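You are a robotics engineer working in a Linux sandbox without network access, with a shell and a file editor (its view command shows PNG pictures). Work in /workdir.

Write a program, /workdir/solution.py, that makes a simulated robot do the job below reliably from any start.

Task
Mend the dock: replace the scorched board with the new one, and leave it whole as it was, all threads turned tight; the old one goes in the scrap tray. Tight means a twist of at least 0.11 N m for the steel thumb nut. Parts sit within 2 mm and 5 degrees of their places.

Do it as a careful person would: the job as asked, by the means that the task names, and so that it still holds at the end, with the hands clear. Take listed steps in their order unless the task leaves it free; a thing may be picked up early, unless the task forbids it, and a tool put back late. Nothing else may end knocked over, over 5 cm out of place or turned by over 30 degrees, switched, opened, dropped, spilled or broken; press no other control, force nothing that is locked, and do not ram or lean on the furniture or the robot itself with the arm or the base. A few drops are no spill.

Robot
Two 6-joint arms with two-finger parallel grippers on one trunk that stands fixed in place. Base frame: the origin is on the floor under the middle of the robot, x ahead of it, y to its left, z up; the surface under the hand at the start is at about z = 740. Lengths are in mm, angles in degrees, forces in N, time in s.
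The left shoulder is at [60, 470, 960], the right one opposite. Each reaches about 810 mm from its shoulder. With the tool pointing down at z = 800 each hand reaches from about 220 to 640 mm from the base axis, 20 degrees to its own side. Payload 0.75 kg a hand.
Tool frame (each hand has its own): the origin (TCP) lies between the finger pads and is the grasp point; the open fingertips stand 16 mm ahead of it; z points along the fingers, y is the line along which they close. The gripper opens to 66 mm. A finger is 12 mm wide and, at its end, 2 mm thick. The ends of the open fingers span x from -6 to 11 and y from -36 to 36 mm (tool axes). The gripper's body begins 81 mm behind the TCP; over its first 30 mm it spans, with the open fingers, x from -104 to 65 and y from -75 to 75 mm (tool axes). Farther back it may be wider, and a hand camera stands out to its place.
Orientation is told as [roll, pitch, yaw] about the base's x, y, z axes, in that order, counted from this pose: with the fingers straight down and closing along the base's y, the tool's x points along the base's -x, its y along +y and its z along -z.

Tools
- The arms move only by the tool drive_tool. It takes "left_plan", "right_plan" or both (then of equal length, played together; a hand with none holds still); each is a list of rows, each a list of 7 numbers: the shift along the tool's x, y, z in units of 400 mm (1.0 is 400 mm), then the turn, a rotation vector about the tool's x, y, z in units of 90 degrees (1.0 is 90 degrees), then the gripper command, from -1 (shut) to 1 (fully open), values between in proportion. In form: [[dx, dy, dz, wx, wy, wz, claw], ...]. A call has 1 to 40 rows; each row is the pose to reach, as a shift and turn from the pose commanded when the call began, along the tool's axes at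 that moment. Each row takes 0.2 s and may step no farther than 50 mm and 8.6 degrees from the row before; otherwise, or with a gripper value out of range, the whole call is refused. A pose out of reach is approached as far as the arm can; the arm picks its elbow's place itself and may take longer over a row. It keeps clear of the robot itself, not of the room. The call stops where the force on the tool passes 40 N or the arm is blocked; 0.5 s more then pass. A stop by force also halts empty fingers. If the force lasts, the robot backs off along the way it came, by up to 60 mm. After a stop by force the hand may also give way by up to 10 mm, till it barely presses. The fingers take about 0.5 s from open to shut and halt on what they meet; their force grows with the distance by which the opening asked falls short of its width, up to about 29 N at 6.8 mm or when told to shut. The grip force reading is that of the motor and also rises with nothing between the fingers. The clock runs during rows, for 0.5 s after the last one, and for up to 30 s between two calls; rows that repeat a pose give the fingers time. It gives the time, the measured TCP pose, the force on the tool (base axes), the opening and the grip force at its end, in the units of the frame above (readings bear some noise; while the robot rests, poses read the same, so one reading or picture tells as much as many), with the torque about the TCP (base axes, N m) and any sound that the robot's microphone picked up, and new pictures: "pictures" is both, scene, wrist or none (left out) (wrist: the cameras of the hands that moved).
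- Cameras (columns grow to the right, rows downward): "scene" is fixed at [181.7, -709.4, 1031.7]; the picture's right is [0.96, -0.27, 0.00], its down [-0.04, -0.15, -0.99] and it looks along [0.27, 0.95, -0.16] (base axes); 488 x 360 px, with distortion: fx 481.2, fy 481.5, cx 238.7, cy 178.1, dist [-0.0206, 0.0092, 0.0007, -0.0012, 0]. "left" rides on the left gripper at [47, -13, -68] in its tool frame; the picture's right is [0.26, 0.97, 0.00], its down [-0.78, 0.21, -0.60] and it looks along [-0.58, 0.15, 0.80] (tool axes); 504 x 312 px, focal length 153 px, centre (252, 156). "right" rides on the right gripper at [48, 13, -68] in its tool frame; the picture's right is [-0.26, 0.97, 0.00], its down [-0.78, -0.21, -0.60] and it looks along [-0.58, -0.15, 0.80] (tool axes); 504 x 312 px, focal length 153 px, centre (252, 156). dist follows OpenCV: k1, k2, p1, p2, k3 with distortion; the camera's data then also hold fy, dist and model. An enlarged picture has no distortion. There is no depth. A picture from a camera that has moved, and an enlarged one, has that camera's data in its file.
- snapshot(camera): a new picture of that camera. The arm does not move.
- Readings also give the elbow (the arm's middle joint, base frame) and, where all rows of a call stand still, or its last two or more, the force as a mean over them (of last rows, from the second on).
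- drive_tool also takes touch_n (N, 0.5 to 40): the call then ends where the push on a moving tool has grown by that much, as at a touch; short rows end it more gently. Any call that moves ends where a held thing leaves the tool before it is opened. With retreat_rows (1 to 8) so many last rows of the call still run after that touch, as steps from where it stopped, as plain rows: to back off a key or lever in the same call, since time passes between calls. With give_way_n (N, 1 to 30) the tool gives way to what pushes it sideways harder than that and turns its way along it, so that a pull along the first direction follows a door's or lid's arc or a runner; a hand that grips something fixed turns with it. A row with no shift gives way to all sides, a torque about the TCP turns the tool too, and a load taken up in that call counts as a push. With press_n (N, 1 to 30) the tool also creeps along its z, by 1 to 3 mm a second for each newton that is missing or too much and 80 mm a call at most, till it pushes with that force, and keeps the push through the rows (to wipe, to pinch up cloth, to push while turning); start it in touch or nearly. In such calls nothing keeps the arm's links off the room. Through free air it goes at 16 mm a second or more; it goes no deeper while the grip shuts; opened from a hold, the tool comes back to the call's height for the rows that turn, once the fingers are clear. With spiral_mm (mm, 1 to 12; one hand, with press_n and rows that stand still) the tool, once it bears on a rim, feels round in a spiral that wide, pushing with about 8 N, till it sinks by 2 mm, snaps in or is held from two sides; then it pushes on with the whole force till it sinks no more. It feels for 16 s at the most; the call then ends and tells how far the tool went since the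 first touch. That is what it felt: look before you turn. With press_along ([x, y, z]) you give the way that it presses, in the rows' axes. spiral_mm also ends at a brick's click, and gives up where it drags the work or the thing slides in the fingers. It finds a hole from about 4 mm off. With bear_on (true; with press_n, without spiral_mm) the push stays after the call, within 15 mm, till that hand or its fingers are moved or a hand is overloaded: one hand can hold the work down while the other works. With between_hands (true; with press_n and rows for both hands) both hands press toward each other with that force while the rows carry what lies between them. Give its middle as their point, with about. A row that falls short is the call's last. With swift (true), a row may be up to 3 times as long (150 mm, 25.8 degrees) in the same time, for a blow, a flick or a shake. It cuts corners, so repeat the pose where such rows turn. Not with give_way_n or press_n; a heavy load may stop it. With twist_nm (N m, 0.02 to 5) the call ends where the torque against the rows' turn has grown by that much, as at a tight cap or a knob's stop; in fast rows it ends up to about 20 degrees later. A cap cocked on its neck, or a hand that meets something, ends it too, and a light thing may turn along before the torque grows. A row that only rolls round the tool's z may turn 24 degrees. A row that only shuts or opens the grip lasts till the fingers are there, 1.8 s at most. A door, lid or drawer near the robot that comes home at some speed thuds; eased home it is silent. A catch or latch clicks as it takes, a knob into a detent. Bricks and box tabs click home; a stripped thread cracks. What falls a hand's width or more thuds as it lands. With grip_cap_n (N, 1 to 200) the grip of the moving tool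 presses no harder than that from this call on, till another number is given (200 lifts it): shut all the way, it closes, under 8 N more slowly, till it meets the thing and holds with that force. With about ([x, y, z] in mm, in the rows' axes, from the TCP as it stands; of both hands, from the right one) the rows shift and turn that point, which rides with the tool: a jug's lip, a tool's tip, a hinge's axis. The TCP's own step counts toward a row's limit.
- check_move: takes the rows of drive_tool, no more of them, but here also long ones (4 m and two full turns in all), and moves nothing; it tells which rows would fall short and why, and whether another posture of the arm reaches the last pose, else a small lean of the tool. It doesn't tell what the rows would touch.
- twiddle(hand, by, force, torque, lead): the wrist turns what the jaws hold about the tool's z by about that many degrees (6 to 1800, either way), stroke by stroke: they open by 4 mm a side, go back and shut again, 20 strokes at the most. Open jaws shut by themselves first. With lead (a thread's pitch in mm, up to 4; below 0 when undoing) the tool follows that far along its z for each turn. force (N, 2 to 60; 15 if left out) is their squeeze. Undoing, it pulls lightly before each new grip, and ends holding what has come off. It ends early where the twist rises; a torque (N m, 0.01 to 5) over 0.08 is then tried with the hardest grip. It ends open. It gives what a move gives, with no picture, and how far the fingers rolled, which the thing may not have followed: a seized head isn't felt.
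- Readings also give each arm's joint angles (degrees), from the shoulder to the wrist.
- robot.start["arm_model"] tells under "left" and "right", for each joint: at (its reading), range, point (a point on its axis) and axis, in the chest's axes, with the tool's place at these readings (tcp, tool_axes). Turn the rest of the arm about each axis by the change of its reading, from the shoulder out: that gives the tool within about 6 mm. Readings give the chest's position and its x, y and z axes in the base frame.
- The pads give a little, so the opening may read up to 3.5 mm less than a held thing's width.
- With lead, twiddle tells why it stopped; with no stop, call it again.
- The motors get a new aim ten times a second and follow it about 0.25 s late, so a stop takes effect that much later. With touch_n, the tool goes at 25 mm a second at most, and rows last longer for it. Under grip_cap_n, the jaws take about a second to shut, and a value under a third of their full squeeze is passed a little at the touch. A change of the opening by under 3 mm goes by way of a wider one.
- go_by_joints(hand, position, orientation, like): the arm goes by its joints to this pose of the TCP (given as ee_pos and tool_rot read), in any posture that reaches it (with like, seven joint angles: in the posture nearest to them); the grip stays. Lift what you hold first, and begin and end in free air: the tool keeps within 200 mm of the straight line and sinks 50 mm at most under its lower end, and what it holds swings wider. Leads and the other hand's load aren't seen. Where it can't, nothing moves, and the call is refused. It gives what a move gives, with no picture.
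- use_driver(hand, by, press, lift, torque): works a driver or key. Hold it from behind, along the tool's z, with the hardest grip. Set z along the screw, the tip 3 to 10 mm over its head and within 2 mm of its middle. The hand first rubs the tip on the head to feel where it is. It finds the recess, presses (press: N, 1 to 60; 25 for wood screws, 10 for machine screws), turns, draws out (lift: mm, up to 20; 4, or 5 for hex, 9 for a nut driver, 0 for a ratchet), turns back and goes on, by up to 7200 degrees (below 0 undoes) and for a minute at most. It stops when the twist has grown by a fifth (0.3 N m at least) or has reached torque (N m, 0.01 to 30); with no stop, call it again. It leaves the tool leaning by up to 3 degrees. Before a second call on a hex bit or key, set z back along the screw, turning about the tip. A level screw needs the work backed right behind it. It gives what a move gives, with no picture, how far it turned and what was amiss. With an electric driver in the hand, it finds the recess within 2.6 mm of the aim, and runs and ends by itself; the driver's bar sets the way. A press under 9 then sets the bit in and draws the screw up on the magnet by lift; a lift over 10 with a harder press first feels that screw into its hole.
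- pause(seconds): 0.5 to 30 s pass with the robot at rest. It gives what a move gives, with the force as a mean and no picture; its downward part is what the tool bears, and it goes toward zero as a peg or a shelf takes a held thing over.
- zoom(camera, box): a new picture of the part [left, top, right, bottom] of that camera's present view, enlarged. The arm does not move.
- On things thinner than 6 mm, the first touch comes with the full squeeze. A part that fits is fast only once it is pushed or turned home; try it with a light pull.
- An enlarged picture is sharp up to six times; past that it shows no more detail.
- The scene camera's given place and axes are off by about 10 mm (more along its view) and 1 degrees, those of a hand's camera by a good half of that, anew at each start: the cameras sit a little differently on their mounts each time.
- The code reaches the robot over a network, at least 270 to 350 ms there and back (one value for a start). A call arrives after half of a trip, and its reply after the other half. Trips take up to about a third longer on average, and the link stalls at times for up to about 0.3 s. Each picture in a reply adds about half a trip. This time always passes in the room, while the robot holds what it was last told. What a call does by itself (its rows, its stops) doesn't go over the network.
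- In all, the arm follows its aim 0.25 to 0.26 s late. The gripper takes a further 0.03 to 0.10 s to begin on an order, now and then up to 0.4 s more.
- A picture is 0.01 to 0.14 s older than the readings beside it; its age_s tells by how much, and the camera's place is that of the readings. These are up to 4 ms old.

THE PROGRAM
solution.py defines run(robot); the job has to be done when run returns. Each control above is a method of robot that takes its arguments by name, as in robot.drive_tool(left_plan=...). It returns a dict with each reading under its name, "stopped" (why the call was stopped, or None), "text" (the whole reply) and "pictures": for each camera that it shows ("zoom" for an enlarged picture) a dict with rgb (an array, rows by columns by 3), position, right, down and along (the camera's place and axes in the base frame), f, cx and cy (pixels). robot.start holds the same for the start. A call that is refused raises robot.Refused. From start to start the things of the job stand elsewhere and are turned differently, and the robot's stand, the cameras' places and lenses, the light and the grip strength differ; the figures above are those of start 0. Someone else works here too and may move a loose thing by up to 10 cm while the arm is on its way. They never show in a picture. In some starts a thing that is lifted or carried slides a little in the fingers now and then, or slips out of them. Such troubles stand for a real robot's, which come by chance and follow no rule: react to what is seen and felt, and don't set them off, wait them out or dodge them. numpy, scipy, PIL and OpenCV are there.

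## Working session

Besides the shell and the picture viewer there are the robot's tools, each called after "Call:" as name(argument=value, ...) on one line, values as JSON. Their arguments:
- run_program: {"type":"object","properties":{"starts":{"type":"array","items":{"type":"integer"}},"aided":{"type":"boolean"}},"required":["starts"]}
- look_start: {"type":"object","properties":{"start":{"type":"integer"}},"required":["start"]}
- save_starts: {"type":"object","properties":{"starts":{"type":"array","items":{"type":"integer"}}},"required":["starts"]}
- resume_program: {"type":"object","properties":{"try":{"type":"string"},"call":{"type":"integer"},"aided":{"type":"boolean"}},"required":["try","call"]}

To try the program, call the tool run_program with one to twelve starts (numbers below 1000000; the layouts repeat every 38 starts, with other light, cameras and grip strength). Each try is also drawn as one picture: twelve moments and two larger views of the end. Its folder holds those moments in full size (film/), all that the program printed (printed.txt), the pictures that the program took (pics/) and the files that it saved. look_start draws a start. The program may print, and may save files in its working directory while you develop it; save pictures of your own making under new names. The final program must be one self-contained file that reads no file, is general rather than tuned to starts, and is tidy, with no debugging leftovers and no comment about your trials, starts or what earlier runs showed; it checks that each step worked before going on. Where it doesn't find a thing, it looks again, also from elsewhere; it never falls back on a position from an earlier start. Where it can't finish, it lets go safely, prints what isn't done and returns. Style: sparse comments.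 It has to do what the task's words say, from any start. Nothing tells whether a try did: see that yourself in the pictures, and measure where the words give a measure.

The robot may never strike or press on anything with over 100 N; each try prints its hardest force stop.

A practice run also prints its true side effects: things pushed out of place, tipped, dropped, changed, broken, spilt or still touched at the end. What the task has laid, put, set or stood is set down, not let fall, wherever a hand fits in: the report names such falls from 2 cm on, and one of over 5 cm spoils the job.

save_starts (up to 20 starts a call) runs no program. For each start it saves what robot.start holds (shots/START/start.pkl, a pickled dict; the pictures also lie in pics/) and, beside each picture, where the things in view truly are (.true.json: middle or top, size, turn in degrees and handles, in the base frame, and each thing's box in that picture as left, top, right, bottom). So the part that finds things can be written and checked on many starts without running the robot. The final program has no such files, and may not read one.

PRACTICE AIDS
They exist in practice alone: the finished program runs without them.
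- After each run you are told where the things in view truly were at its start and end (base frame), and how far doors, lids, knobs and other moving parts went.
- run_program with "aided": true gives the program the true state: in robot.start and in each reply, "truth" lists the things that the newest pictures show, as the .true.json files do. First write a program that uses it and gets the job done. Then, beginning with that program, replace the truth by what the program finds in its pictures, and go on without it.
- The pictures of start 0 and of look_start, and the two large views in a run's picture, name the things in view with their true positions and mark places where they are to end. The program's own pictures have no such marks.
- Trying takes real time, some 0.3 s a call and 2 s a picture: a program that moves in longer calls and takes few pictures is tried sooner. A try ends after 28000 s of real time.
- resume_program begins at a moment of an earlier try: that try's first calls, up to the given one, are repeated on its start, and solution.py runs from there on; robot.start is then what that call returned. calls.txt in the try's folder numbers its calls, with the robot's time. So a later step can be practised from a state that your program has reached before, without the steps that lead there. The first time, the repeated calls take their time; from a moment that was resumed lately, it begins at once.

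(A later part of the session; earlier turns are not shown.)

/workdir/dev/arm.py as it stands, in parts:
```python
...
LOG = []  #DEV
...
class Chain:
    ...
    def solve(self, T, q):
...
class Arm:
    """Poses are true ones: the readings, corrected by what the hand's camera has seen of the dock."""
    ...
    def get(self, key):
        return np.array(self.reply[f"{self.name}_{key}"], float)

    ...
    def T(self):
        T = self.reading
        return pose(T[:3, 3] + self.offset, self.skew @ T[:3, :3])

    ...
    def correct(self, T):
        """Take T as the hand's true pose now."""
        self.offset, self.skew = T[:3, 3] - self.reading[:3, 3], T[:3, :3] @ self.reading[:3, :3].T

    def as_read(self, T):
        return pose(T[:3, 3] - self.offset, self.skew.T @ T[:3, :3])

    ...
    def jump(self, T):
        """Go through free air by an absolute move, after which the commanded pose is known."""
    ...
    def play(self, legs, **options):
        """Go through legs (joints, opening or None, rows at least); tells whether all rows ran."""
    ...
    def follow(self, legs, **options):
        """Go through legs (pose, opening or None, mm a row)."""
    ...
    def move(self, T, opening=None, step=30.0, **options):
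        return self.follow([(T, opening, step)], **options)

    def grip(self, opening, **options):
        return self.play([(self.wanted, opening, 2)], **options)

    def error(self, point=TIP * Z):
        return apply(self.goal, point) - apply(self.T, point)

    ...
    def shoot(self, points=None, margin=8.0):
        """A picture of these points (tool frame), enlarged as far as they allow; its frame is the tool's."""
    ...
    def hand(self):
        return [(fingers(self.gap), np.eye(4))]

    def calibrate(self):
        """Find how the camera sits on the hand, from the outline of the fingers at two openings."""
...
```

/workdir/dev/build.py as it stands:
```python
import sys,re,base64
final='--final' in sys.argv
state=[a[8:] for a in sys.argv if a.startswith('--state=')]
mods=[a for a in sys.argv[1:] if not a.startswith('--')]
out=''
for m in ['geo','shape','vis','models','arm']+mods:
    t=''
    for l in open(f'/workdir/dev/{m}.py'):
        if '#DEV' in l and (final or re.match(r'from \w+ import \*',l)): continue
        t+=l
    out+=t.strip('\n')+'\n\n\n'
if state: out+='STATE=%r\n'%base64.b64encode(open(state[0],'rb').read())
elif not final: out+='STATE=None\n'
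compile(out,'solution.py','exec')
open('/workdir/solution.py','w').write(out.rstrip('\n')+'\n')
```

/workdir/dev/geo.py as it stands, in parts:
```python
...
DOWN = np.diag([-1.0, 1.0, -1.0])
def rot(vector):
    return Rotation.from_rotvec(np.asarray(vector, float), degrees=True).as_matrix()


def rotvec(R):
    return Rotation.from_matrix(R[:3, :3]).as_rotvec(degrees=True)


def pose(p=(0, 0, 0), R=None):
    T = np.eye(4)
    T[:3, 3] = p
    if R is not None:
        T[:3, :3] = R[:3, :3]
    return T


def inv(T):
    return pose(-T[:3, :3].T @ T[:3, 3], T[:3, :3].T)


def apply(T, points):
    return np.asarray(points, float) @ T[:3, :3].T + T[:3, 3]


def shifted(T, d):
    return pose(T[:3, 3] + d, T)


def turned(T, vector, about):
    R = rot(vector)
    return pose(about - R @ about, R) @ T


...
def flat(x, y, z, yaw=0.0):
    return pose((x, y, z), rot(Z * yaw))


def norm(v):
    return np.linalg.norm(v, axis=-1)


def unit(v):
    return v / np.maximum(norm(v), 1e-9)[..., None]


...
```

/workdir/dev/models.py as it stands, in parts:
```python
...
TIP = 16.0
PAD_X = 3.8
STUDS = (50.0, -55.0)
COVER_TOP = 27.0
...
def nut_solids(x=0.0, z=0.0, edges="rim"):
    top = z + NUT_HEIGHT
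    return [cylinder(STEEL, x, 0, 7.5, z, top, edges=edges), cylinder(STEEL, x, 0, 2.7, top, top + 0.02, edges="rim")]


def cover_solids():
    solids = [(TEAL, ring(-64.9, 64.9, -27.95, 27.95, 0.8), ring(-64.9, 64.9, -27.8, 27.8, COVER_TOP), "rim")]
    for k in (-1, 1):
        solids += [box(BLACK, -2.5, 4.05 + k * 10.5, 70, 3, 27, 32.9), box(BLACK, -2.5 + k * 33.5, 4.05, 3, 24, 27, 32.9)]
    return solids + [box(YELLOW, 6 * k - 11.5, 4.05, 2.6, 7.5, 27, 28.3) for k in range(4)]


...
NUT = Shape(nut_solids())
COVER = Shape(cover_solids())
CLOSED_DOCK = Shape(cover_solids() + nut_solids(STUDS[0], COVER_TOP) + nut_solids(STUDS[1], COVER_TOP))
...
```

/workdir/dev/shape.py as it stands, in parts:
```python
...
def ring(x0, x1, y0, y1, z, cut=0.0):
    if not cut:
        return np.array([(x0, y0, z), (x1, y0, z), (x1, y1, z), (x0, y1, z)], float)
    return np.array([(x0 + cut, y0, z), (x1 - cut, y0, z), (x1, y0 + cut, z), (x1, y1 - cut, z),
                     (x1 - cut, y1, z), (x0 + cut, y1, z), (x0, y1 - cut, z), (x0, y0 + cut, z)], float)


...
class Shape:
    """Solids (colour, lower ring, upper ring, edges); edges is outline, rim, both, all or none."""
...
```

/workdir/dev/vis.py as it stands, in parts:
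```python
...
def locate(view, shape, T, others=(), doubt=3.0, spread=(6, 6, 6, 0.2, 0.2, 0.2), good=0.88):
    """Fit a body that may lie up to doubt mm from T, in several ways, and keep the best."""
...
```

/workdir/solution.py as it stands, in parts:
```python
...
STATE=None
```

```bash
cd /workdir/dev; cat > devlib.py <<'EOF'
from arm import *  #DEV
import pickle,base64
np.set_printoptions(precision=2,suppress=True,linewidth=200)
KEYS='offset skew goal opening lag command wanted way mount tint'.split()
class Shim:
    def __init__(s,robot,start): s.robot,s.start=robot,start
    def __getattr__(s,k): return getattr(s.robot,k)
def arms(robot):
    if STATE:
        st=pickle.loads(base64.b64decode(STATE)); now=robot.start
        robot=Shim(robot,st['start']); LOG.extend([('old',)]*st['n'])
    a,b=Arm(robot,'left'),Arm(robot,'right')
    extra={}
    if STATE:
        for x,d in zip((a,b),st['arms']):
            x.__dict__.update(d)
        extra=st['extra']
    def save(tag,**extra):
        start={k:v for k,v in robot.start.items() if k!='pictures'}; start['pictures']={k:robot.start['pictures'][k] for k in ('left','right')}
        pickle.dump(dict(n=len(LOG),tag=tag,start=start,extra=extra,arms=[{**{k:getattr(x,k) for k in KEYS},'reply':{k:v for k,v in x.reply.items() if k!='pictures'}} for x in (a,b)]),open(f'state_{len(LOG)}.pkl','wb')); print('STATE',len(LOG),tag)
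    return a,b,save,extra
def run(robot):
    try: job(robot)
    finally: pickle.dump(LOG,open('log.pkl','wb'))
def truth(name):
    return [t for t in LOG[-1][3]['truth'] or [] if name in t['name'] and 'centre' in t]
EOF
cat > e6.py <<'EOF'
from devlib import *  #DEV
def job(robot):
    a,b,save,_=arms(robot)
    D=flat(380,145,752,-90)
    b.jump(pose((280,-400,980),DOWN))
    a.jump(pose((D[0,3]-30,D[1,3]-120,850),rot(-50*Z)@DOWN))
    a.calibrate()
    def look(shape=COVER,doubt=3,r=.3,least=.75):
        G=inv(a.T)@D
        v=a.shoot(apply(G,shape.points),doubt+3)
        F=locate(v,shape,G,a.hand(),doubt,(doubt*2,)*3+(r,)*3)
        print('look',F.score,F.count,(a.T@F.T-D)[:3,3],rotvec(a.T@F.T@inv(D)))
        if F.score<least: print('BAD LOOK'); return False
        a.correct(D@inv(F.T)); return True
    a.move(pose(D[:3,3]+(0,0,110),DOWN)); assert look(CLOSED_DOCK,25,6)
    shapes=[CLOSED_DOCK,Shape(cover_solids()+nut_solids(STUDS[0],COVER_TOP))]
    for shape,(i,lean,caps,spot) in zip(shapes,((1,0,[200,8,8,5,5,3,2,8,8],(310,270)),(0,9,[8,8,5,5,3,3,2,5,5],(350,280)))):
        N=D@pose((STUDS[i],0,COVER_TOP))
        def nut(fix=False):
            g=inv(a.T)@N
            v=a.shoot(apply(g,NUT.points),10)
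            F=locate(v,NUT,g,a.hand()+[(COVER,inv(a.T)@D)],2,(3,3,.3,.1,.1,.1))
            t=min(truth('nut'),key=lambda t:norm(t['centre']-N[:3,3]))
            print('nut %.2f'%F.score,(a.T@F.T)[:3,3], F.T[:3,3],t['centre'],t['yaw'],t['tilt'],t['foot_top_z'],[(t['centre'],t['yaw']) for t in truth('base')])
            if fix:
                assert F.score>.6
                a.offset[:2]-=(a.T@F.T-N)[:2,3]
            return t
        def trim():
            e=a.error(); e[:2]*=norm(e[:2])>1.2; e[2]*=abs(e[2])>1.6
            a.lag=a.lag+.6*e; a.way[1]=0
        u=unit((N[:3,3]-a.shoulder)*(1,1,0)); az=np.degrees(np.arctan2(u[1],u[0]))
        R=rot(az*Z)@rot(-lean*Y)@DOWN
        G=pose(N[:3,3]+6.7*Z,R)@pose((0,0,-TIP))
        a.lag*=0
        a.move(shifted(G,60*Z),opening=21); a.move(shifted(G,40*Z),step=8); look(shape,5,.5)
        a.move(shifted(G,20*Z),step=4); a.trim(1)
        a.move(shifted(G,9*Z),step=3); nut(True); a.trim()
        a.move(G,step=3); trim(); nut()
        def stroke(q7,op,**kw):
            q=a.chain.solve(a.as_read(shifted(G,a.lag)),a.wanted); q0=q[5]; q[5]=a.wanted[5]; e=q.copy(); e[5]=q7
            a.goal=G@pose(R=rot((q0-q7)*Z))
            assert a.play([(a.wanted,op,1),(e,op,1)],**kw)
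            assert norm(a.error())<4
        if lean:
            a.follow([(G,0,3)]+[(turned(G,5*k*Z,N[:3,3]),0,3) for k in range(1,6)],grip_cap_n=200); nut()
        stroke(-168,21); trim()
        for cap in caps:
            stroke(168,0,grip_cap_n=cap); N[2,3]=min(784,N[2,3]+.65); nut()
            stroke(-168,21); trim()
        stroke(0,21); trim()
        save('loose',G=G,N=N)
        G=G@pose((-2.5,0,0)); a.move(G,step=1)
        a.grip(0,grip_cap_n=200); nut()
        a.move(shifted(G,3*Z),step=1); t=nut(); 
        a.move(shifted(G,8*Z),step=2); N[2,3]+=8; nut()
        a.move(shifted(G,25*Z),step=4); N[2,3]+=17; nut()
        a.shoot(apply(inv(a.T)@D,[(STUDS[i],0,27),(STUDS[i],0,60)]),10)
        P=shifted(G,np.r_[spot,740]-np.r_[N[:2,3],784])
        a.move(shifted(P,69*Z),step=15); a.move(shifted(P,12*Z),step=10); a.trim(); a.move(shifted(P,-1*Z),step=3)
        a.grip(26); N=flat(*spot,740); nut()
        a.move(shifted(P,25*Z),step=4); nut()
        a.move(shifted(P,85*Z),step=15); nut()
        save('nut')
    G=pose(D[:3,3]+(0,0,14),rot(-90*Z)@DOWN)@pose((-PAD_X,0,-TIP))
    for p,yaw in (((0,0,100),0),((0,40,70),-90),((0,-40,70),90),((20,55,70),0),((20,-50,70),0)):
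        a.move(pose(D[:3,3]+p,rot(yaw*Z)@DOWN),opening=66); look(doubt=4)
        for s in STUDS: a.shoot(apply(inv(a.T)@D,[(s,0,27),(s,0,36)]),10)
    a.move(shifted(G,60*Z)); a.move(shifted(G,40*Z),step=8); look(doubt=4)
    save('over cover')
    a.move(shifted(G,20*Z),step=4); a.trim(1); a.move(G,step=4); look(doubt=2); a.grip(0); look(doubt=2)
    for h in (10,25,50):
        a.move(shifted(G,h*Z),step=3); a.shoot()
        print([(t['name'],t['centre'],t.get('tilt')) for t in truth('')])
    P=shifted(G,(-20,-170,-12))
    a.move(shifted(P,62*Z),step=15); a.move(shifted(P,12*Z),step=10); a.trim(); a.move(shifted(P,-1*Z),step=3); a.grip(66)
    a.move(shifted(P,80*Z),step=8)
    save('cover')
    corners=ring(-80,80,-45,45,0)
    for p,yaw in (((0,0,100),0),((0,-10,80),-90),((0,10,80),90),((20,0,70),0),((-10,0,70),-180),((0,0,70),-135),((0,0,70),-45),((0,0,70),45)):
        a.move(pose(D[:3,3]+p,rot(yaw*Z)@DOWN)); a.shoot(apply(inv(a.T)@D,corners),3); a.shoot(apply(inv(a.T)@D,corners*.55),3)
        print(truth('scorch'))
    save('seen')
EOF
python3 build.py devlib e6
```

```text
(no output)
```

Call:
run_program(starts=[3], aided=true)

```text
start 3: the program ran to its end; ended at 329 s after 185 calls; force stops 0; side effects: none; picture: runs/014_start3/film.png
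truly, at the start (base frame, mm): new board middle [263.0, 157.0, 748.0], turned 141.0 degrees; dock cover middle [380.0, 145.0, 768.0], turned -90.0 degrees; steel thumb nut middle [380.0, 200.0, 784.0], turned -90.0 degrees; steel thumb nut middle [380.0, 95.0, 784.0], turned -90.0 degrees; scrap tray top [495.0, 259.0, 744.0], turned -103.0 degrees; dock base middle [380.0, 145.0, 766.0], turned -90.0 degrees; scrap tray middle [495.0, 259.0, 750.0], turned -103.0 degrees; dock leaflet middle [689.0, 88.0, 873.0], turned -98.0 degrees
truly, at the end (base frame, mm): new board middle [263.0, 157.0, 748.0], turned 141.0 degrees; dock cover middle [363.0, -23.0, 756.0], turned -91.0 degrees; steel thumb nut middle [312.0, 269.0, 745.0], turned -82.0 degrees; steel thumb nut middle [352.0, 279.0, 745.0], turned -80.0 degrees; scorched board middle [379.0, 145.0, 765.0], turned -90.0 degrees; scrap tray top [495.0, 259.0, 744.0], turned -103.0 degrees; dock base middle [380.0, 145.0, 766.0], turned -90.0 degrees; scrap tray middle [495.0, 259.0, 750.0], turned -103.0 degrees; dock leaflet middle [689.0, 88.0, 873.0], turned -98.0 degrees; middle frame middle [490.0, -380.0, 751.0], turned -92.0 degrees; back shell middle [495.0, -600.0, 763.0], turned -90.0 degrees; screen unit middle [620.0, -390.0, 746.0], turned -88.0 degrees
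.04 q7 -32.4 gap 54.9 32.7
  [160] 302.2 l dr tip [361.3 -27.9 754. ] err [1.3 0.9 1. ] [-0.3 -0.2  0. ] F [ 1.4 -3.7 -0.6] Tz -0.03 q7 -32.4 gap 66.0 0.0
  [161] 305.2 l dr tip [361.6 -26.  830. ] err [ 1.6  2.8 -4. ] [0.4 0.2 0.1] F [ 1.  -2.1 -2.8] Tz -0.01 q7 -32.8 gap 66.0 0.1
STATE 161 cover
  [162] 308.2 l dr tip [383.3 144.6 835.8] err [ 3.3 -0.4 -0.2] [-0.1 -0.1 -0. ] F [ 4.4 -5.3 -1.2] Tz 0.02 q7 44.7 gap 66.0 0.1
[{'name': 'scorched board', 'centre': [379.0, 145.0, 765.0], 'size': [82.0, 42.0, 15.0], 'yaw': -90.0, 'tilt': 0, 'foot_top_z': [757.0, 772.0]}]
  [165] 310.9 l dr tip [379.2 139.2 813.5] err [-0.8  4.2 -2.5] [ 0.3  0.4 -0.2] F [-2.6  3.1  1.5] Tz 0.0 q7 -44.6 gap 66.0 0.1
[{'name': 'scorched board', 'centre': [379.0, 145.0, 765.0], 'size': [82.0, 42.0, 15.0], 'yaw': -90.0, 'tilt': 0, 'foot_top_z': [757.0, 772.0]}]
  [168] 314.4 l dr tip [381.6 155.4 816.4] err [1.6 0.4 0.4] [-0.1 -0.2 -0.2] F [ 3.6 -4.1 -1. ] Tz 0.0 q7 134.0 gap 66.0 0.1
[{'name': 'scorched board', 'centre': [379.0, 145.0, 765.0], 'size': [82.0, 42.0, 15.0], 'yaw': -90.0, 'tilt': 0, 'foot_top_z': [757.0, 772.0]}]
  [171] 317.3 l dr tip [398.4 146.8 804. ] err [-1.6  1.8 -2. ] [0.2 0.2 0.2] F [-3.8  4.1  0.6] Tz 0.0 q7 43.5 gap 66.0 0.0
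[{'name': 'scorched board', 'centre': [379.0, 145.0, 765.0], 'size': [82.0, 42.0, 15.0], 'yaw': -90.0, 'tilt': 0, 'foot_top_z': [757.0, 772.0]}]
  [174] 320.7 l dr tip [370.2 144.5 807.2] err [ 0.2 -0.5  1.2] [-0.3 -0.3 -0. ] F [ 4.2 -4.5 -2.5] Tz 0.02 q7 -133.9 gap 66.0 0.0
[{'name': 'scorched board', 'centre': [379.0, 145.0, 765.0], 'size': [82.0, 42.0, 15.0], 'yaw': -90.0, 'tilt': 0, 'foot_top_z': [757.0, 772.0]}]
  [177] 323.0 l dr tip [379.8 149.1 804.3] err [-0.2  4.1 -1.7] [ 0.3  0.3 -0. ] F [-3.7  2.6  0.4] Tz -0.02 q7 -90.2 gap 66.0 0.1
[{'name': 'scorched board', 'centre': [379.0, 145.0, 765.0], 'size': [82.0, 42.0, 15.0], 'yaw': -90.0, 'tilt': 0, 'foot_top_z': [757.0, 772.0]}]
  [180] 325.6 l dr tip [380.7 147.9 804.6] err [ 0.7  2.9 -1.4] [ 0.1  0.1 -0. ] F [-0.2 -0.2  1. ] Tz -0.01 q7 -0.1 gap 66.0 0.1
[{'name': 'scorched board', 'centre': [379.0, 145.0, 765.0], 'size': [82.0, 42.0, 15.0], 'yaw': -90.0, 'tilt': 0, 'foot_top_z': [757.0, 772.0]}]
  [183] 328.3 l dr tip [380.2 147.7 804.3] err [ 0.2  2.7 -1.7] [0.2 0.2 0.1] F [-0.4  0.4  1.3] Tz 0.0 q7 89.9 gap 66.0 0.0
[{'name': 'scorched board', 'centre': [379.0, 145.0, 765.0], 'size': [82.0, 42.0, 15.0], 'yaw': -90.0, 'tilt': 0, 'foot_top_z': [757.0, 772.0]}]
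STATE 185 seen
```

```bash
cd /workdir; cut -c1-215 runs/014_start3/printed.txt | head -175
```

```text
  [1] 2.5 r go tip [ 279.2 -399.4  961.1] err [-0.8  0.6 -2.9] [-0.2  0.9  0.3] F [3.1 0.4 2.2] Tz -0.02 q7 17.4 gap 66.0 0.0
  [2] 4.7 l go tip [345.8  30.  826.5] err [-4.2  5.  -7.5] [ 1.1  0.8 -0. ] F [-3.4  5.3  1. ] Tz -0.01 q7 6.9 gap 66.0 0.0
  [3] 5.9 l dr tip [348.1  26.5 828. ] err [-1.9  1.5 -6. ] [ 0.4  0.3 -0. ] F [ 1.4 -3.  -1.6] Tz 0.06 q7 6.9 gap 33.9 0.0
  [5] 7.8 l dr tip [348.3  26.3 828.5] err [-1.7  1.3 -5.5] [ 0.3  0.3 -0. ] F [-0.7  1.3 -1.9] Tz 0.01 q7 6.9 gap 62.1 0.1
mount 1.0 [ 2.61 -4.47 -3.53] [-0.1   0.94  0.48]
  [7] 10.3 l dr tip [381.1 145.  847.3] err [1.1 0.  1.3] [0.  0.  0.1] F [ 4.2 -3.9 -1.3] Tz 0.01 q7 45.4 gap 62.1 0.1
look 0.9928443649373881 555 [ 2.54 -0.78 -0.9 ] [ 0.97 -1.09 -2.13]
  [9] 12.4 l dr tip [380.2 198.9 846.5] err [ 0.2 -1.1  0.8] [-0.1 -0.1  0.3] F [ 4.  -3.1 -1.6] Tz 0.04 q7 -0.1 gap 21.0 0.0
  [10] 13.9 l dr tip [380.8 199.7 826.2] err [ 0.8 -0.3  0.5] [-0.2 -0.2 -0.1] F [ 0.4 -0.4  1.8] Tz 0.03 q7 -0.5 gap 21.0 0.2
look 0.8392857142857143 282 [-0.12  0.45 -0.04] [ 0.16 -0.01 -0.24]
  [12] 16.4 l dr tip [379.8 201.6 805.4] err [-0.2  1.6 -0.3] [-0.2 -0.3  0.1] F [ 0.9 -0.1  2.7] Tz 0.0 q7 -0.1 gap 21.0 0.1
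  [13] 18.1 l dr tip [378.6 200.4 794.8] err [-1.4  0.4  0.1] [0.1 0.1 0.2] F [-1.3  1.   1.5] Tz 0.06 q7 0.2 gap 21.0 0.1
nut 0.85 [379.86 199.66 778.62] [-1.49  0.22 32.14] [380.0, 200.0, 784.0] -90.0 0 [779.0, 790.0] [([380.0, 145.0, 766.0], -90.0)]
  [15] 20.1 l dr tip [378.5 199.1 785.6] err [-1.5 -0.9 -0.1] [0.1 0.1 0.2] F [-2.1  2.2  1. ] Tz 0.01 q7 0.4 gap 21.0 0.0
nut 0.86 [379.82 199.76 778.68] [-0.62  1.42 22.89] [380.0, 200.0, 784.0] -90.0 0 [779.0, 790.0] [([380.0, 145.0, 766.0], -90.0)]
  [17] 23.5 l dr tip [380.6 199.7 785.5] err [ 0.6 -0.3 -0.2] [ 0.1 -0.  -0.2] F [-2.   1.7  0.5] Tz -0.02 q7 -168.1 gap 21.0 0.0
  [18] 27.5 l dr tip [380.6 198.9 786.3] err [ 0.6 -1.1  0.6] [-0.1  0.  -0.2] F [ 0.9 -0.3  2. ] Tz -0.06 q7 167.8 gap 12.6 32.7
nut 0.68 [379.89 199.46 779.44] [-0.88  0.19 22.83] [380.0, 200.0, 785.0] -118.0 0 [780.0, 791.0] [([380.0, 145.0, 766.0], -90.0)]
  [20] 32.4 l dr tip [381.1 199.4 786.3] err [ 1.1 -0.6  0.6] [-0.1 -0.1  0.4] F [-0.3  1.9 -1.4] Tz 0.03 q7 -167.7 gap 20.7 0.1
  [21] 36.8 l dr tip [380.6 199.3 786.8] err [ 0.6 -0.7  1.1] [-0.1  0.  -0. ] F [ 0.  -0.8 -2.9] Tz 0.06 q7 168.0 gap 13.5 5.6
nut 0.68 [380.29 199.39 779.83] [-0.26  0.17 22.94] [381.0, 200.0, 786.0] -165.0 0 [780.0, 791.0] [([381.0, 145.0, 767.0], -90.0)]
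  [23] 41.6 l dr tip [380.7 199.7 787.6] err [ 0.7 -0.3  1.9] [ 0.1 -0.   0.2] F [ 1.4 -1.1 -1.8] Tz 0.0 q7 -167.7 gap 21.3 0.1
  [24] 45.7 l dr tip [380.6 199.5 786.7] err [ 0.6 -0.5  1. ] [-0.  -0.1 -0.5] F [-1.9  0.4  8.5] Tz -0.02 q7 167.5 gap 13.2 9.7
nut 0.75 [380.27 199.69 780.45] [-0.36  0.17 22.22] [381.0, 200.0, 787.0] 149.0 0 [781.0, 792.0] [([381.0, 145.0, 766.0], -90.0)]
  [26] 50.4 l dr tip [380.6 199.5 783. ] err [ 0.6 -0.5 -2.7] [ 0.1 -0.   0.2] F [-0.7  0.5  0.8] Tz -0.02 q7 -167.7 gap 21.3 0.0
  [27] 54.4 l dr tip [380.  200.5 784.2] err [ 0.   0.5 -1.5] [ 0.2  0.2 -0.1] F [ 2.2 -2.2 -3.3] Tz -0.04 q7 167.7 gap 13.5 6.3
nut 0.77 [380.07 200.12 781.31] [ 0.31  0.18 18.86] [381.0, 200.0, 788.0] 105.0 0 [782.0, 793.0] [([381.0, 145.0, 767.0], -90.0)]
  [29] 59.3 l dr tip [380.5 199.4 787. ] err [ 0.5 -0.6  1.3] [-0.  -0.2 -0. ] F [ 2.4 -2.4 -2. ] Tz -0.04 q7 -168.0 gap 20.1 0.0
  [30] 63.3 l dr tip [379.9 199.2 787.5] err [-0.1 -0.8  1.8] [-0.1  0.2 -0.2] F [-0.7  0.2 -0.3] Tz -0.05 q7 167.7 gap 13.5 5.7
nut 0.84 [379.03 200.17 781.88] [-1.32  0.12 21.59] [380.0, 200.0, 788.0] 59.0 0 [783.0, 794.0] [([380.0, 145.0, 767.0], -90.0)]
  [32] 68.2 l dr tip [380.7 199.8 787. ] err [ 0.7 -0.2  1.3] [-0.1 -0.1 -0.1] F [-0.8  0.7 -0.3] Tz -0.02 q7 -168.2 gap 21.3 0.1
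  [33] 72.8 l dr tip [380.6 199.6 786.8] err [ 0.6 -0.4  1.1] [-0.1 -0.1 -0. ] F [-0.1 -1.2  1.1] Tz 0.02 q7 167.9 gap 14.1 2.6
nut 0.88 [379.67 200.6  782.29] [-1.39  0.13 20.47] [380.0, 201.0, 789.0] 7.0 0 [783.0, 794.0] [([380.0, 146.0, 766.0], -90.0)]
  [35] 77.6 l dr tip [380.3 199.7 786.9] err [ 0.3 -0.3  1.2] [-0.1 -0.1 -0.3] F [-1.   1.4  0.3] Tz -0.02 q7 -168.3 gap 20.1 0.0
  [36] 82.2 l dr tip [379.9 199.5 787.3] err [-0.1 -0.5  1.6] [0.  0.1 0.1] F [-0.4 -0.1  0. ] Tz 0.0 q7 168.1 gap 13.8 2.4
nut 0.88 [379.09 200.28 783.01] [-1.07  0.14 20.26] [380.0, 200.0, 789.0] -35.0 0 [784.0, 795.0] [([380.0, 145.0, 766.0], -90.0)]
  [38] 86.9 l dr tip [380.7 199.1 787.3] err [ 0.7 -0.9  1.6] [-0.1 -0.2  0.3] F [0.7 0.3 0.4] Tz 0.05 q7 -167.7 gap 21.0 0.1
  [39] 91.4 l dr tip [380.3 199.4 787.3] err [ 0.3 -0.6  1.6] [-0.1  0.1  0.1] F [-1.7 -0.5  0. ] Tz 0.06 q7 167.9 gap 14.1 7.1
nut 0.84 [379.52 200.08 783.2 ] [-1.01  0.14 20.07] [380.0, 200.0, 789.0] -60.0 0 [784.0, 795.0] [([380.0, 145.0, 766.0], -90.0)]
  [41] 96.2 l dr tip [381.2 199.5 787.3] err [ 1.2 -0.5  1.6] [-0.1 -0.2 -0. ] F [ 0.5 -0.2  0.2] Tz -0.03 q7 -168.0 gap 21.0 0.1
  [42] 100.7 l dr tip [379.8 198.7 787.7] err [-0.2 -1.3  2. ] [-0.1 -0.1 -0.4] F [ 1.  -0.3 -2.7] Tz -0.02 q7 167.7 gap 13.2 9.1
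nut 0.89 [378.73 199.91 783.41] [-1.64  0.13 20.25] [379.0, 200.0, 789.0] -77.0 0 [784.0, 795.0] [([380.0, 145.0, 766.0], -90.0)]
  [44] 105.5 l dr tip [380.4 198.8 787.9] err [ 0.4 -1.2  2.2] [-0.2 -0.3 -0.1] F [ 2.3 -1.8 -2.6] Tz -0.06 q7 -167.9 gap 21.3 0.0
  [45] 108.2 l dr tip [380.9 200.2 786.1] err [0.9 0.2 0.4] [-0.1 -0.2  0.3] F [0.7 0.4 1.9] Tz 0.05 q7 0.2 gap 21.3 0.1
STATE 45 loose
  [46] 109.6 l dr tip [380.7 200.9 783. ] err [-1.2  2.5 -2.7] [ 0.  -0.   0.5] F [-2.1  1.7  0.8] Tz -0.01 q7 0.4 gap 21.3 0.1
  [47] 111.1 l dr tip [380.4 200.5 782.8] err [-1.5  2.1 -2.9] [ 0.  -0.   0.4] F [-2.2  2.8  1.1] Tz 0.01 q7 0.4 gap 13.5 32.2
nut 0.86 [380.69 200.45 783.34] [-0.27  0.14 15.42] [381.0, 200.0, 789.0] -82.0 0 [784.0, 795.0] [([380.0, 145.0, 766.0], -90.0)]
  [49] 113.1 l dr tip [380.5 200.6 784.7] err [-1.4  2.2 -4. ] [0.3 0.3 0.4] F [ 1.  -0.2 -3.3] Tz -0.03 q7 0.3 gap 13.5 32.9
nut 0.83 [381.12 200.32 784.82] [-0.64  0.18 15.85] [381.0, 200.0, 792.0] -82.0 0 [786.0, 797.0] [([380.0, 145.0, 766.0], -90.0)]
  [51] 115.2 l dr tip [380.6 200.6 790.3] err [-1.3  2.2 -3.4] [0.3 0.1 0.4] F [ 0.9  0.  -3.5] Tz -0.03 q7 0.3 gap 13.5 32.9
nut 0.75 [381.   200.47 790.81] [-0.35  0.13 15.46] [381.0, 201.0, 797.0] -82.0 0 [791.0, 802.0] [([380.0, 145.0, 766.0], -90.0)]
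  [53] 117.6 l dr tip [379.6 201.8 806.3] err [-2.3  3.4 -4.4] [0.4 0.3 0.5] F [ 0.6  0.3 -3.5] Tz -0.04 q7 0.3 gap 13.5 32.9
nut 0.48 [379.49 202.05 807.93] [ 0.24  0.1  14.34] [380.0, 201.0, 813.0] -82.0 0 [807.0, 818.0] [([380.0, 145.0, 766.0], -90.0)]
  [56] 121.0 l dr tip [314.  266.7 809.4] err [ 2.  -1.7 -1.3] [-0.2 -0.3  0. ] F [ 3.7 -2.7 -2.4] Tz 0.04 q7 -0.9 gap 13.5 32.9
  [57] 123.0 l dr tip [313.7 268.9 754.1] err [1.8 0.6 0.4] [ 0.1 -0.2  0.5] F [ 0.1 -0.7  2.3] Tz 0.04 q7 0.5 gap 13.5 33.2
  [58] 124.8 l dr tip [311.8 267.9 740.8] err [-0.1 -0.4  0.1] [-0.3 -0.1  0.1] F [0.7 0.  2.2] Tz -0.01 q7 0.0 gap 13.5 32.9
  [59] 126.3 l dr tip [311.5 268.3 740.5] err [-0.5 -0.1 -0.2] [-0.  -0.2  0.2] F [ 0.5 -0.5  1.8] Tz 0.04 q7 0.8 gap 25.5 0.0
nut 0.83 [312.09 268.   739.42] [-0.68  0.17 17.05] [312.0, 269.0, 745.0] -82.0 0 [740.0, 751.0] [([380.0, 145.0, 766.0], -90.0)]
  [61] 129.1 l dr tip [310.6 267.5 765.7] err [-1.3 -0.9 -1. ] [-0.1 -0.5 -0.1] F [ 1.9 -2.  -3.6] Tz -0.03 q7 0.3 gap 25.5 0.0
nut 0.98 [312.08 268.27 739.21] [-0.41  1.44 42.47] [312.0, 269.0, 745.0] -82.0 0 [740.0, 751.0] [([380.0, 145.0, 766.0], -90.0)]
  [63] 131.3 l dr tip [308.7 269.2 823.3] err [-3.2  0.8 -3.4] [ 0.2 -0.1 -0.1] F [ 1.1 -0.4 -3.9] Tz -0.03 q7 -0.6 gap 25.5 0.1
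nut 0.99 [312.55 269.42 739.81] [-2.88  2.35 99.47] [312.0, 269.0, 745.0] -82.0 0 [740.0, 751.0] [([380.0, 145.0, 766.0], -90.0)]
STATE 64 nut
  [65] 134.2 l dr tip [377.5  97.1 843.7] err [-2.5  2.1 -2. ] [ 0.4  0.3 -0.5] F [-3.7  3.1  0.3] Tz -0.02 q7 -1.4 gap 20.7 0.1
  [66] 135.7 l dr tip [379.3  95.  826.1] err [-0.7  0.   0.4] [ 0.1  0.1 -0.5] F [-0.1  0.3  1.7] Tz -0.02 q7 -1.4 gap 20.7 0.0
look 0.95929203539823 542 [-0.23 -0.01  0.25] [-0.03 -0.03  0.05]
  [68] 138.1 l dr tip [378.9  95.2 806.2] err [-1.1  0.2  0.5] [0.1 0.  0.2] F [ 1.  -1.4  2.1] Tz -0.03 q7 -0.4 gap 20.7 0.1
  [69] 139.7 l dr tip [380.5  95.  794.4] err [ 0.5 -0.  -0.3] [0.1 0.  0.1] F [ 1.3 -0.4  1.7] Tz 0.04 q7 -0.5 gap 20.7 0.1
nut 0.94 [379.46  94.46 778.73] [ 2.72 -1.17 31.42] [380.0, 95.0, 784.0] -90.0 0 [779.0, 790.0] [([380.0, 145.0, 766.0], -90.0)]
  [71] 141.7 l dr tip [379.8  94.4 785.8] err [-0.2 -0.6  0.1] [0.2 0.2 0.2] F [0.3 0.8 1.7] Tz 0.03 q7 -0.2 gap 20.7 0.0
nut 0.91 [379.89  94.75 778.98] [ 1.28  0.27 22.68] [380.0, 95.0, 784.0] -90.0 0 [779.0, 790.0] [([380.0, 145.0, 766.0], -90.0)]
  [73] 144.3 l dr tip [379.8  94.3 785.7] err [-0.2 -0.7  0. ] [-0.3 -0.3 -0.3] F [-2.7  2.8  3.4] Tz 0.0 q7 29.6 gap 13.5 33.2
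nut 0.95 [379.52  94.52 779.08] [ 1.43  0.13 22.48] [380.0, 95.0, 784.0] -66.0 0 [779.0, 790.0] [([380.0, 145.0, 766.0], -90.0)]
  [75] 147.9 l dr tip [381.   95.7 784.3] err [ 1.   0.7 -1.4] [ 0.3 -0.1  0.2] F [ 4.1 -4.9 -2.5] Tz 0.0 q7 -167.5 gap 20.7 0.1
  [76] 151.9 l dr tip [379.3  94.  784.1] err [-0.7 -1.  -1.6] [ 0.1 -0.  -0. ] F [ 0.6 -1.5 -1. ] Tz 0.02 q7 168.2 gap 13.5 6.4
nut 0.68 [378.67  94.65 778.87] [-1.62  0.4  21.01] [379.0, 95.0, 785.0] -83.0 0 [780.0, 791.0] [([379.0, 145.0, 767.0], -90.0)]
  [78] 156.8 l dr tip [377.8  95.3 783.2] err [-2.2  0.3 -2.5] [0.2 0.1 0.1] F [ 0.7 -1.9 -1.4] Tz -0.02 q7 -167.8 gap 21.6 0.0
  [79] 161.0 l dr tip [379.3  95.4 784.9] err [-0.7  0.4 -0.8] [ 0.2  0.2 -0.2] F [-0.2  0.1 -1.2] Tz -0.04 q7 167.8 gap 13.5 9.1
nut 0.71 [379.47  94.8  779.77] [-0.2   0.31 21.12] [380.0, 95.0, 786.0] -128.0 0 [780.0, 791.0] [([380.0, 145.0, 767.0], -90.0)]
  [81] 165.9 l dr tip [380.3  96.6 785.5] err [ 0.3  1.6 -0.2] [ 0.3  0.1 -0.2] F [-0.7 -1.1 -1.5] Tz -0.02 q7 -168.2 gap 21.3 0.1
  [82] 170.0 l dr tip [379.4  94.4 785.9] err [-0.6 -0.6  0.2] [ 0.2  0.  -0.1] F [-2.1  3.6  1.8] Tz 0.01 q7 168.0 gap 13.5 6.0
nut 0.67 [379.27  94.13 780.3 ] [-0.69  0.38 21.54] [380.0, 95.0, 787.0] -174.0 0 [781.0, 792.0] [([380.0, 145.0, 766.0], -90.0)]
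  [84] 174.8 l dr tip [378.2  94.1 783.7] err [-1.8 -0.9 -2. ] [ 0.3  0.3 -0.2] F [-1.6  2.  -0.3] Tz 0.01 q7 -168.0 gap 20.4 0.0
  [85] 178.9 l dr tip [379.8  95.  785.4] err [-0.2  0.  -0.3] [ 0.3  0.3 -0.3] F [ 3.2 -2.6 -4.5] Tz -0.04 q7 167.8 gap 13.5 4.2
nut 0.68 [379.62  94.88 781.24] [-0.57  0.32 20.08] [380.0, 95.0, 787.0] 141.0 0 [782.0, 793.0] [([380.0, 145.0, 767.0], -90.0)]
  [87] 183.8 l dr tip [382.4  95.6 787.6] err [2.4 0.6 1.9] [ 0.1 -0.1 -0.3] F [ 4.  -4.  -1.5] Tz 0.02 q7 -168.4 gap 20.7 0.1
  [88] 187.9 l dr tip [379.9  93.4 787.6] err [-0.1 -1.6  1.9] [ 0.  -0.2 -0.2] F [ 0.9 -0.1  1.5] Tz 0.0 q7 168.0 gap 13.8 2.9
nut 0.69 [379.07  94.55 781.7 ] [-2.28  0.39 21.6 ] [380.0, 95.0, 788.0] 95.0 0 [783.0, 794.0] [([380.0, 145.0, 766.0], -90.0)]
  [90] 192.8 l dr tip [378.9  94.  787. ] err [-1.1 -1.   1.3] [0.  0.1 0.2] F [-2.2  1.3  0.3] Tz 0.0 q7 -167.8 gap 21.3 0.1
  [91] 196.8 l dr tip [380.3  94.  787.5] err [ 0.3 -1.   1.8] [ 0.1 -0.  -0.2] F [ 1.  -1.  -0.3] Tz -0.04 q7 167.9 gap 13.8 2.3
nut 0.71 [379.52  94.84 782.44] [-1.83  0.44 20.81] [380.0, 95.0, 789.0] 50.0 0 [783.0, 794.0] [([380.0, 145.0, 766.0], -90.0)]
  [93] 201.8 l dr tip [382.   95.8 787. ] err [2.  0.8 1.3] [-0.   0.   0.5] F [-0.4  0.2 -0.5] Tz 0.06 q7 -167.6 gap 20.7 0.0
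  [94] 206.6 l dr tip [379.7  93.8 787.2] err [-0.3 -1.2  1.5] [-0.1 -0.2 -0.1] F [ 2.7 -3.  -1.7] Tz -0.01 q7 168.0 gap 13.5 1.0
nut 0.60 [378.91  94.7  783.08] [-1.82  0.42 19.86] [380.0, 95.0, 790.0] 7.0 5 [784.0, 796.0] [([380.0, 145.0, 766.0], -90.0)]
  [96] 211.4 l dr tip [377.9  93.2 787.7] err [-2.1 -1.8  2. ] [-0.   0.   0.1] F [ 3.  -2.8 -2.2] Tz 0.03 q7 -167.6 gap 20.7 0.1
  [97] 215.5 l dr tip [379.4  94.3 784.9] err [-0.6 -0.7 -0.8] [0.1 0.2 0. ] F [ 0.  -0.6  3.1] Tz 0.01 q7 168.1 gap 13.5 4.6
nut 0.56 [379.09  94.38 783.69] [-0.37  0.32 17.14] [380.0, 95.0, 790.0] -38.0 3 [784.0, 795.0] [([380.0, 145.0, 766.0], -90.0)]
  [99] 220.3 l dr tip [380.7  97.3 782.8] err [ 0.7  2.3 -2.9] [0.2 0.2 0.4] F [-1.3  1.8  0.3] Tz 0.02 q7 -167.8 gap 21.3 0.1
  [100] 224.4 l dr tip [379.3  94.7 785.1] err [-0.7 -0.3 -0.6] [ 0.2  0.2 -0.1] F [ 2.1 -2.8 -3.6] Tz -0.02 q7 168.0 gap 13.5 3.7
nut 0.49 [378.19  95.8  784.25] [-1.65  0.47 16.57] [379.0, 95.0, 792.0] -82.0 6 [785.0, 798.0] [([380.0, 145.0, 766.0], -90.0)]
  [102] 229.1 l dr tip [378.6  94.4 787.2] err [-1.4 -0.6  1.5] [ 0.2  0.1 -0.3] F [ 0.4 -1.4 -2.8] Tz -0.05 q7 -168.1 gap 20.4 0.1
  [103] 231.8 l dr tip [382.1  95.4 787.9] err [2.1 0.4 2.2] [-0.  -0.   0.1] F [-0.5  0.5  1.2] Tz 0.0 q7 -0.2 gap 20.4 0.0
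STATE 103 loose
  [104] 233.3 l dr tip [380.4  93.8 785.3] err [-1.2  0.7 -0.8] [ 0.1  0.  -0. ] F [-2.   2.3  0.9] Tz 0.05 q7 -0.5 gap 20.4 0.1
  [105] 234.7 l dr tip [380.3  93.7 784.8] err [-1.3  0.5 -1.3] [ 0.2  0.2 -0.2] F [-3.1  3.   1.7] Tz 0.03 q7 -0.6 gap 13.2 32.9
nut 0.97 [379.56  94.68 783.45] [ 1.45  0.07 17.12] [380.0, 95.0, 789.0] -81.0 0 [784.0, 795.0] [([380.0, 145.0, 766.0], -90.0)]
  [107] 236.7 l dr tip [379.9  94.3 787.1] err [-1.7  1.2 -2. ] [ 0.4  0.3 -0.1] F [ 0.3  0.7 -3.3] Tz 0.03 q7 -0.5 gap 13.2 32.8
nut 0.95 [379.54  94.96 785.16] [ 0.97  0.14 17.78] [380.0, 95.0, 792.0] -81.0 0 [786.0, 797.0] [([380.0, 145.0, 766.0], -90.0)]
  [109] 238.7 l dr tip [379.9  93.  791.5] err [-1.7 -0.1 -2.6] [ 0.3  0.2 -0.2] F [ 1.1 -1.2 -4.1] Tz 0.02 q7 -0.5 gap 13.2 33.5
nut 0.91 [379.03  94.08 790.32] [ 1.56  0.03 16.92] [380.0, 94.0, 796.0] -81.0 0 [791.0, 802.0] [([380.0, 145.0, 766.0], -90.0)]
  [111] 241.1 l dr tip [379.3  94.3 807.6] err [-2.3  1.2 -3.5] [ 0.4  0.2 -0.1] F [ 0.5 -1.1 -3.7] Tz 0.01 q7 -0.5 gap 13.2 33.5
nut 0.40 [376.81  96.85 808.78] [ 3.32 -0.28 14.27] [379.0, 95.0, 812.0] -81.0 0 [807.0, 818.0] [([380.0, 145.0, 766.0], -90.0)]
  [114] 245.7 l dr tip [354.8 276.8 810.2] err [ 3.2 -1.3 -0.9] [ 0.1 -0.1 -0.3] F [ 3.8 -2.8 -1.6] Tz -0.04 q7 -21.3 gap 13.2 33.6
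  [115] 247.7 l dr tip [354.  277.2 755. ] err [ 2.4 -0.9  0.9] [-0.1 -0.4 -0.3] F [0.6 0.4 2.2] Tz -0.02 q7 -22.5 gap 13.2 33.1
  [116] 249.5 l dr tip [352.  277.3 741.5] err [ 0.4 -0.8  0.4] [-0.1 -0.4 -0.3] F [-0.4  0.7  8.4] Tz -0.06 q7 -22.8 gap 13.2 32.9
  [117] 251.0 l dr tip [354.3 279.5 741.5] err [2.7 1.4 0.4] [-0.1 -0.5  0.2] F [-0.2  2.7  7.8] Tz 0.03 q7 -22.6 gap 25.8 0.0
nut 0.96 [351.9  277.98 739.16] [ 0.82 -2.84 18.23] [352.0, 279.0, 745.0] -80.0 0 [740.0, 751.0] [([380.0, 145.0, 766.0], -90.0)]
  [119] 253.8 l dr tip [350.4 276.7 766.9] err [-1.2 -1.4 -0.2] [-0.2 -0.2  0.2] F [ 1.6 -1.8 -3.2] Tz 0.02 q7 -21.5 gap 26.1 0.1
nut 0.98 [351.95 278.64 739.33] [ 4.92  2.43 43.13] [352.0, 279.0, 745.0] -80.0 0 [740.0, 751.0] [([380.0, 145.0, 766.0], -90.0)]
  [121] 256.0 l dr tip [347.9 277.6 824.5] err [-3.7 -0.5 -2.6] [-0.   0.2 -0.1] F [ 0.1 -0.3 -3.1] Tz 0.04 q7 -20.8 gap 26.1 0.0
nut 0.97 [352.35 279.99 739.79] [11.97  5.2  99.83] [352.0, 279.0, 745.0] -80.0 0 [740.0, 751.0] [([380.0, 145.0, 766.0], -90.0)]
STATE 122 nut
  [123] 258.9 l dr tip [375.7 147.  833.3] err [-4.3  2.  -2.7] [ 0.2  0.3 -0.2] F [-3.8  3.6  1.4] Tz 0.02 q7 44.9 gap 66.0 0.0
look 0.978134110787172 671 [ 0.42  1.52 -0.26] [-0.19  0.16 -0.14]
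  [127] 262.3 l dr tip [379.2 185.3 805. ] err [-0.8  0.3 -1. ] [ 0.1 -0.2  0.4] F [ 4.3 -3.8 -1.6] Tz 0.05 q7 -48.5 gap 66.0 0.1
look 0.9065420560747663 485 [ 0.97  0.61 -0.03] [ 0.66 -0.44 -0.08]
  [131] 266.6 l dr tip [375.3 104.8 803.1] err [-4.7 -0.2 -2.9] [ 0.1  0.3 -0.2] F [-4.   4.7  1. ] Tz 0.05 q7 138.4 gap 66.0 0.2
look 0.9655831739961759 505 [-0.54 -1.68 -1.  ] [-1.11 -0.21  0.17]
  [135] 270.2 l dr tip [400.4 198.5 807.3] err [ 0.4 -1.5  1.3] [ 0.  -0.1  0.3] F [ 3.8 -3.9 -1.7] Tz 0.05 q7 38.4 gap 66.0 0.1
look 0.9577167019027484 453 [0.69 0.51 0.05] [0.57 0.55 0.11]
  [139] 273.6 l dr tip [395.7  96.3 804.2] err [-4.3  1.3 -1.8] [ 0.2  0.  -0. ] F [-3.8  4.6  0.5] Tz 0.0 q7 47.1 gap 66.0 0.1
look 0.9653543307086614 613 [-1.8   0.38 -0.53] [-0.28  0.09  0.03]
  [143] 277.1 l dr tip [379.  138.9 825.8] err [-1.  -2.3 -0.2] [-0.2 -0.1  0.2] F [ 3.8 -4.6 -2.2] Tz 0.05 q7 -44.5 gap 66.0 0.1
  [144] 278.5 l dr tip [380.8 140.2 805.8] err [ 0.8 -1.  -0.2] [-0.3 -0.2 -0.3] F [0.4 0.3 2.3] Tz 0.01 q7 -45.3 gap 66.0 0.0
look 0.9168356997971603 452 [1.27 0.16 0.09] [ 0.57 -0.3  -0.13]
STATE 145 over cover
  [146] 280.9 l dr tip [378.8 139.2 786.7] err [-1.2 -2.   0.7] [-0.4 -0.   0.4] F [ 0.  -0.8  1.8] Tz 0.02 q7 -44.0 gap 66.0 0.1
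  [147] 282.8 l dr tip [380.2 141.3 766. ] err [0.2 0.1 0. ] [-0.1 -0.1  0.4] F [ 0.  -0.4  1.8] Tz 0.06 q7 -43.9 gap 66.0 0.0
look 0.9758364312267658 525 [-0.23 -0.06 -0.3 ] [-0.03 -0.03 -0.08]
  [149] 284.8 l dr tip [380.1 141.8 765.5] err [ 0.1  0.6 -0.5] [-0.1 -0.1  0.4] F [ 1.4 -1.6  8.9] Tz 0.03 q7 -43.9 gap 54.9 33.1
look 0.9851851851851852 532 [ 0.12  0.05 -0.27] [ 0.01 -0.1  -0.01]
  [151] 287.0 l dr tip [378.4 141.7 772.1] err [-1.6  0.5 -3.9] [-0.1  0.1 -0.1] F [ 2.5 -1.3 -4.4] Tz -0.05 q7 -44.5 gap 54.9 33.0
[('new board', [263.0, 157.0, 748.0], 0), ('dock cover', [380.0, 146.0, 776.0], 0), ('steel thumb nut', [312.0, 269.0, 745.0], 0), ('steel thumb nut', [352.0, 279.0, 745.0], 0), ('dock base', [380.0, 145.0, 766.0], 
  [153] 289.4 l dr tip [376.7 143.7 786.8] err [-3.3  2.5 -4.2] [0.3 0.3 0. ] F [ 0.5 -0.5 -4.1] Tz -0.01 q7 -44.3 gap 54.9 33.0
[('new board', [263.0, 157.0, 748.0], 0), ('dock cover', [377.0, 148.0, 790.0], 0), ('steel thumb nut', [312.0, 269.0, 745.0], 0), ('steel thumb nut', [352.0, 279.0, 745.0], 0), ('dock base', [380.0, 145.0, 766.0], 
  [155] 292.5 l dr tip [377.4 144.2 812.5] err [-2.6  3.  -3.5] [ 0.4  0.2 -0.1] F [ 0.8 -0.7 -3.6] Tz 0.02 q7 -44.6 gap 54.9 33.0
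[('new board', [263.0, 157.0, 748.0], 0), ('dock cover', [378.0, 148.0, 815.0], 0), ('steel thumb nut', [312.0, 269.0, 745.0], 0), ('steel thumb nut', [352.0, 279.0, 745.0], 0), ('dock base', [380.0, 145.0, 766.0], 
  [157] 296.2 l dr tip [357.3 -27.  809.2] err [-2.7  1.8 -6.8] [ 0.4  0.1 -0.4] F [-5.9  8.1 -0.5] Tz -0.01 q7 -32.7 gap 54.9 32.8
  [158] 298.1 l dr tip [358.  -28.3 763.9] err [-2.   0.5 -2.1] [ 0.1 -0.1 -0.4] F [ 0.1 -0.3  1.7] Tz -0.01 q7 -32.5 gap 54.9 32.7
  [159] 299.9 l dr tip [361.3 -27.6 754.1] err [1.3 1.2 1.1] [-0.2 -0.2  0. ] F [-1.6  3.2  3.3] Tz 0.04 q7 -32.4 gap 54.9 32.7
  [160] 302.2 l dr tip [361.3 -27.9 754. ] err [1.3 0.9 1. ] [-0.3 -0.2  0. ] F [ 1.4 -3.7 -0.6] Tz -0.03 q7 -32.4 gap 66.0 0.0
  [161] 305.2 l dr tip [361.6 -26.  830. ] err [ 1.6  2.8 -4. ] [0.4 0.2 0.1] F [ 1.  -2.1 -2.8] Tz -0.01 q7 -32.8 gap 66.0 0.1
STATE 161 cover
  [162] 308.2 l dr tip [383.3 144.6 835.8] err [ 3.3 -0.4 -0.2] [-0.1 -0.1 -0. ] F [ 4.4 -5.3 -1.2] Tz 0.02 q7 44.7 gap 66.0 0.1
[{'name': 'scorched board', 'centre': [379.0, 145.0, 765.0], 'size': [82.0, 42.0, 15.0], 'yaw': -90.0, 'tilt': 0, 'foot_top_z': [757.0, 772.0]}]
  [165] 310.9 l dr tip [379.2 139.2 813.5] err [-0.8  4.2 -2.5] [ 0.3  0.4 -0.2] F [-2.6  3.1  1.5] Tz 0.0 q7 -44.6 gap 66.0 0.1
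[{'name': 'scorched board', 'centre': [379.0, 145.0, 765.0], 'size': [82.0, 42.0, 15.0], 'yaw': -90.0, 'tilt': 0, 'foot_top_z': [757.0, 772.0]}]
  [168] 314.4 l dr tip [381.6 155.4 816.4] err [1.6 0.4 0.4] [-0.1 -0.2 -0.2] F [ 3.6 -4.1 -1. ] Tz 0.0 q7 134.0 gap 66.0 0.1
[{'name': 'scorched board', 'centre': [379.0, 145.0, 765.0], 'size': [82.0, 42.0, 15.0], 'yaw': -90.0, 'tilt': 0, 'foot_top_z': [757.0, 772.0]}]
  [171] 317.3 l dr tip [398.4 146.8 804. ] err [-1.6  1.8 -2. ] [0.2 0.2 0.2] F [-3.8  4.1  0.6] Tz 0.0 q7 43.5 gap 66.0 0.0
[{'name': 'scorched board', 'centre': [379.0, 145.0, 765.0], 'size': [82.0, 42.0, 15.0], 'yaw': -90.0, 'tilt': 0, 'foot_top_z': [757.0, 772.0]}]
  [174] 320.7 l dr tip [370.2 144.5 807.2] err [ 0.2 -0.5  1.2] [-0.3 -0.3 -0. ] F [ 4.2 -4.5 -2.5] Tz 0.02 q7 -133.9 gap 66.0 0.0
[{'name': 'scorched board', 'centre': [379.0, 145.0, 765.0], 'size': [82.0, 42.0, 15.0], 'yaw': -90.0, 'tilt': 0, 'foot_top_z': [757.0, 772.0]}]
  [177] 323.0 l dr tip [379.8 149.1 804.3] err [-0.2  4.1 -1.7] [ 0.3  0.3 -0. ] F [-3.7  2.6  0.4] Tz -0.02 q7 -90.2 gap 66.0 0.1
[{'name': 'scorched board', 'centre': [379.0, 145.0, 765.0], 'size': [82.0, 42.0, 15.0], 'yaw': -90.0, 'tilt': 0, 'foot_top_z': [757.0, 772.0]}]
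  [180] 325.6 l dr tip [380.7 147.9 804.6] err [ 0.7  2.9 -1.4] [ 0.1  0.1 -0. ] F [-0.2 -0.2  1. ] Tz -0.01 q7 -0.1 gap 66.0 0.1
[{'name': 'scorched board', 'centre': [379.0, 145.0, 765.0], 'size': [82.0, 42.0, 15.0], 'yaw': -90.0, 'tilt': 0, 'foot_top_z': [757.0, 772.0]}]
  [183] 328.3 l dr tip [380.2 147.7 804.3] err [ 0.2  2.7 -1.7] [0.2 0.2 0.1] F [-0.4  0.4  1.3] Tz 0.0 q7 89.9 gap 66.0 0.0
[{'name': 'scorched board', 'centre': [379.0, 145.0, 765.0], 'size': [82.0, 42.0, 15.0], 'yaw': -90.0, 'tilt': 0, 'foot_top_z': [757.0, 772.0]}]
STATE 185 seen
```

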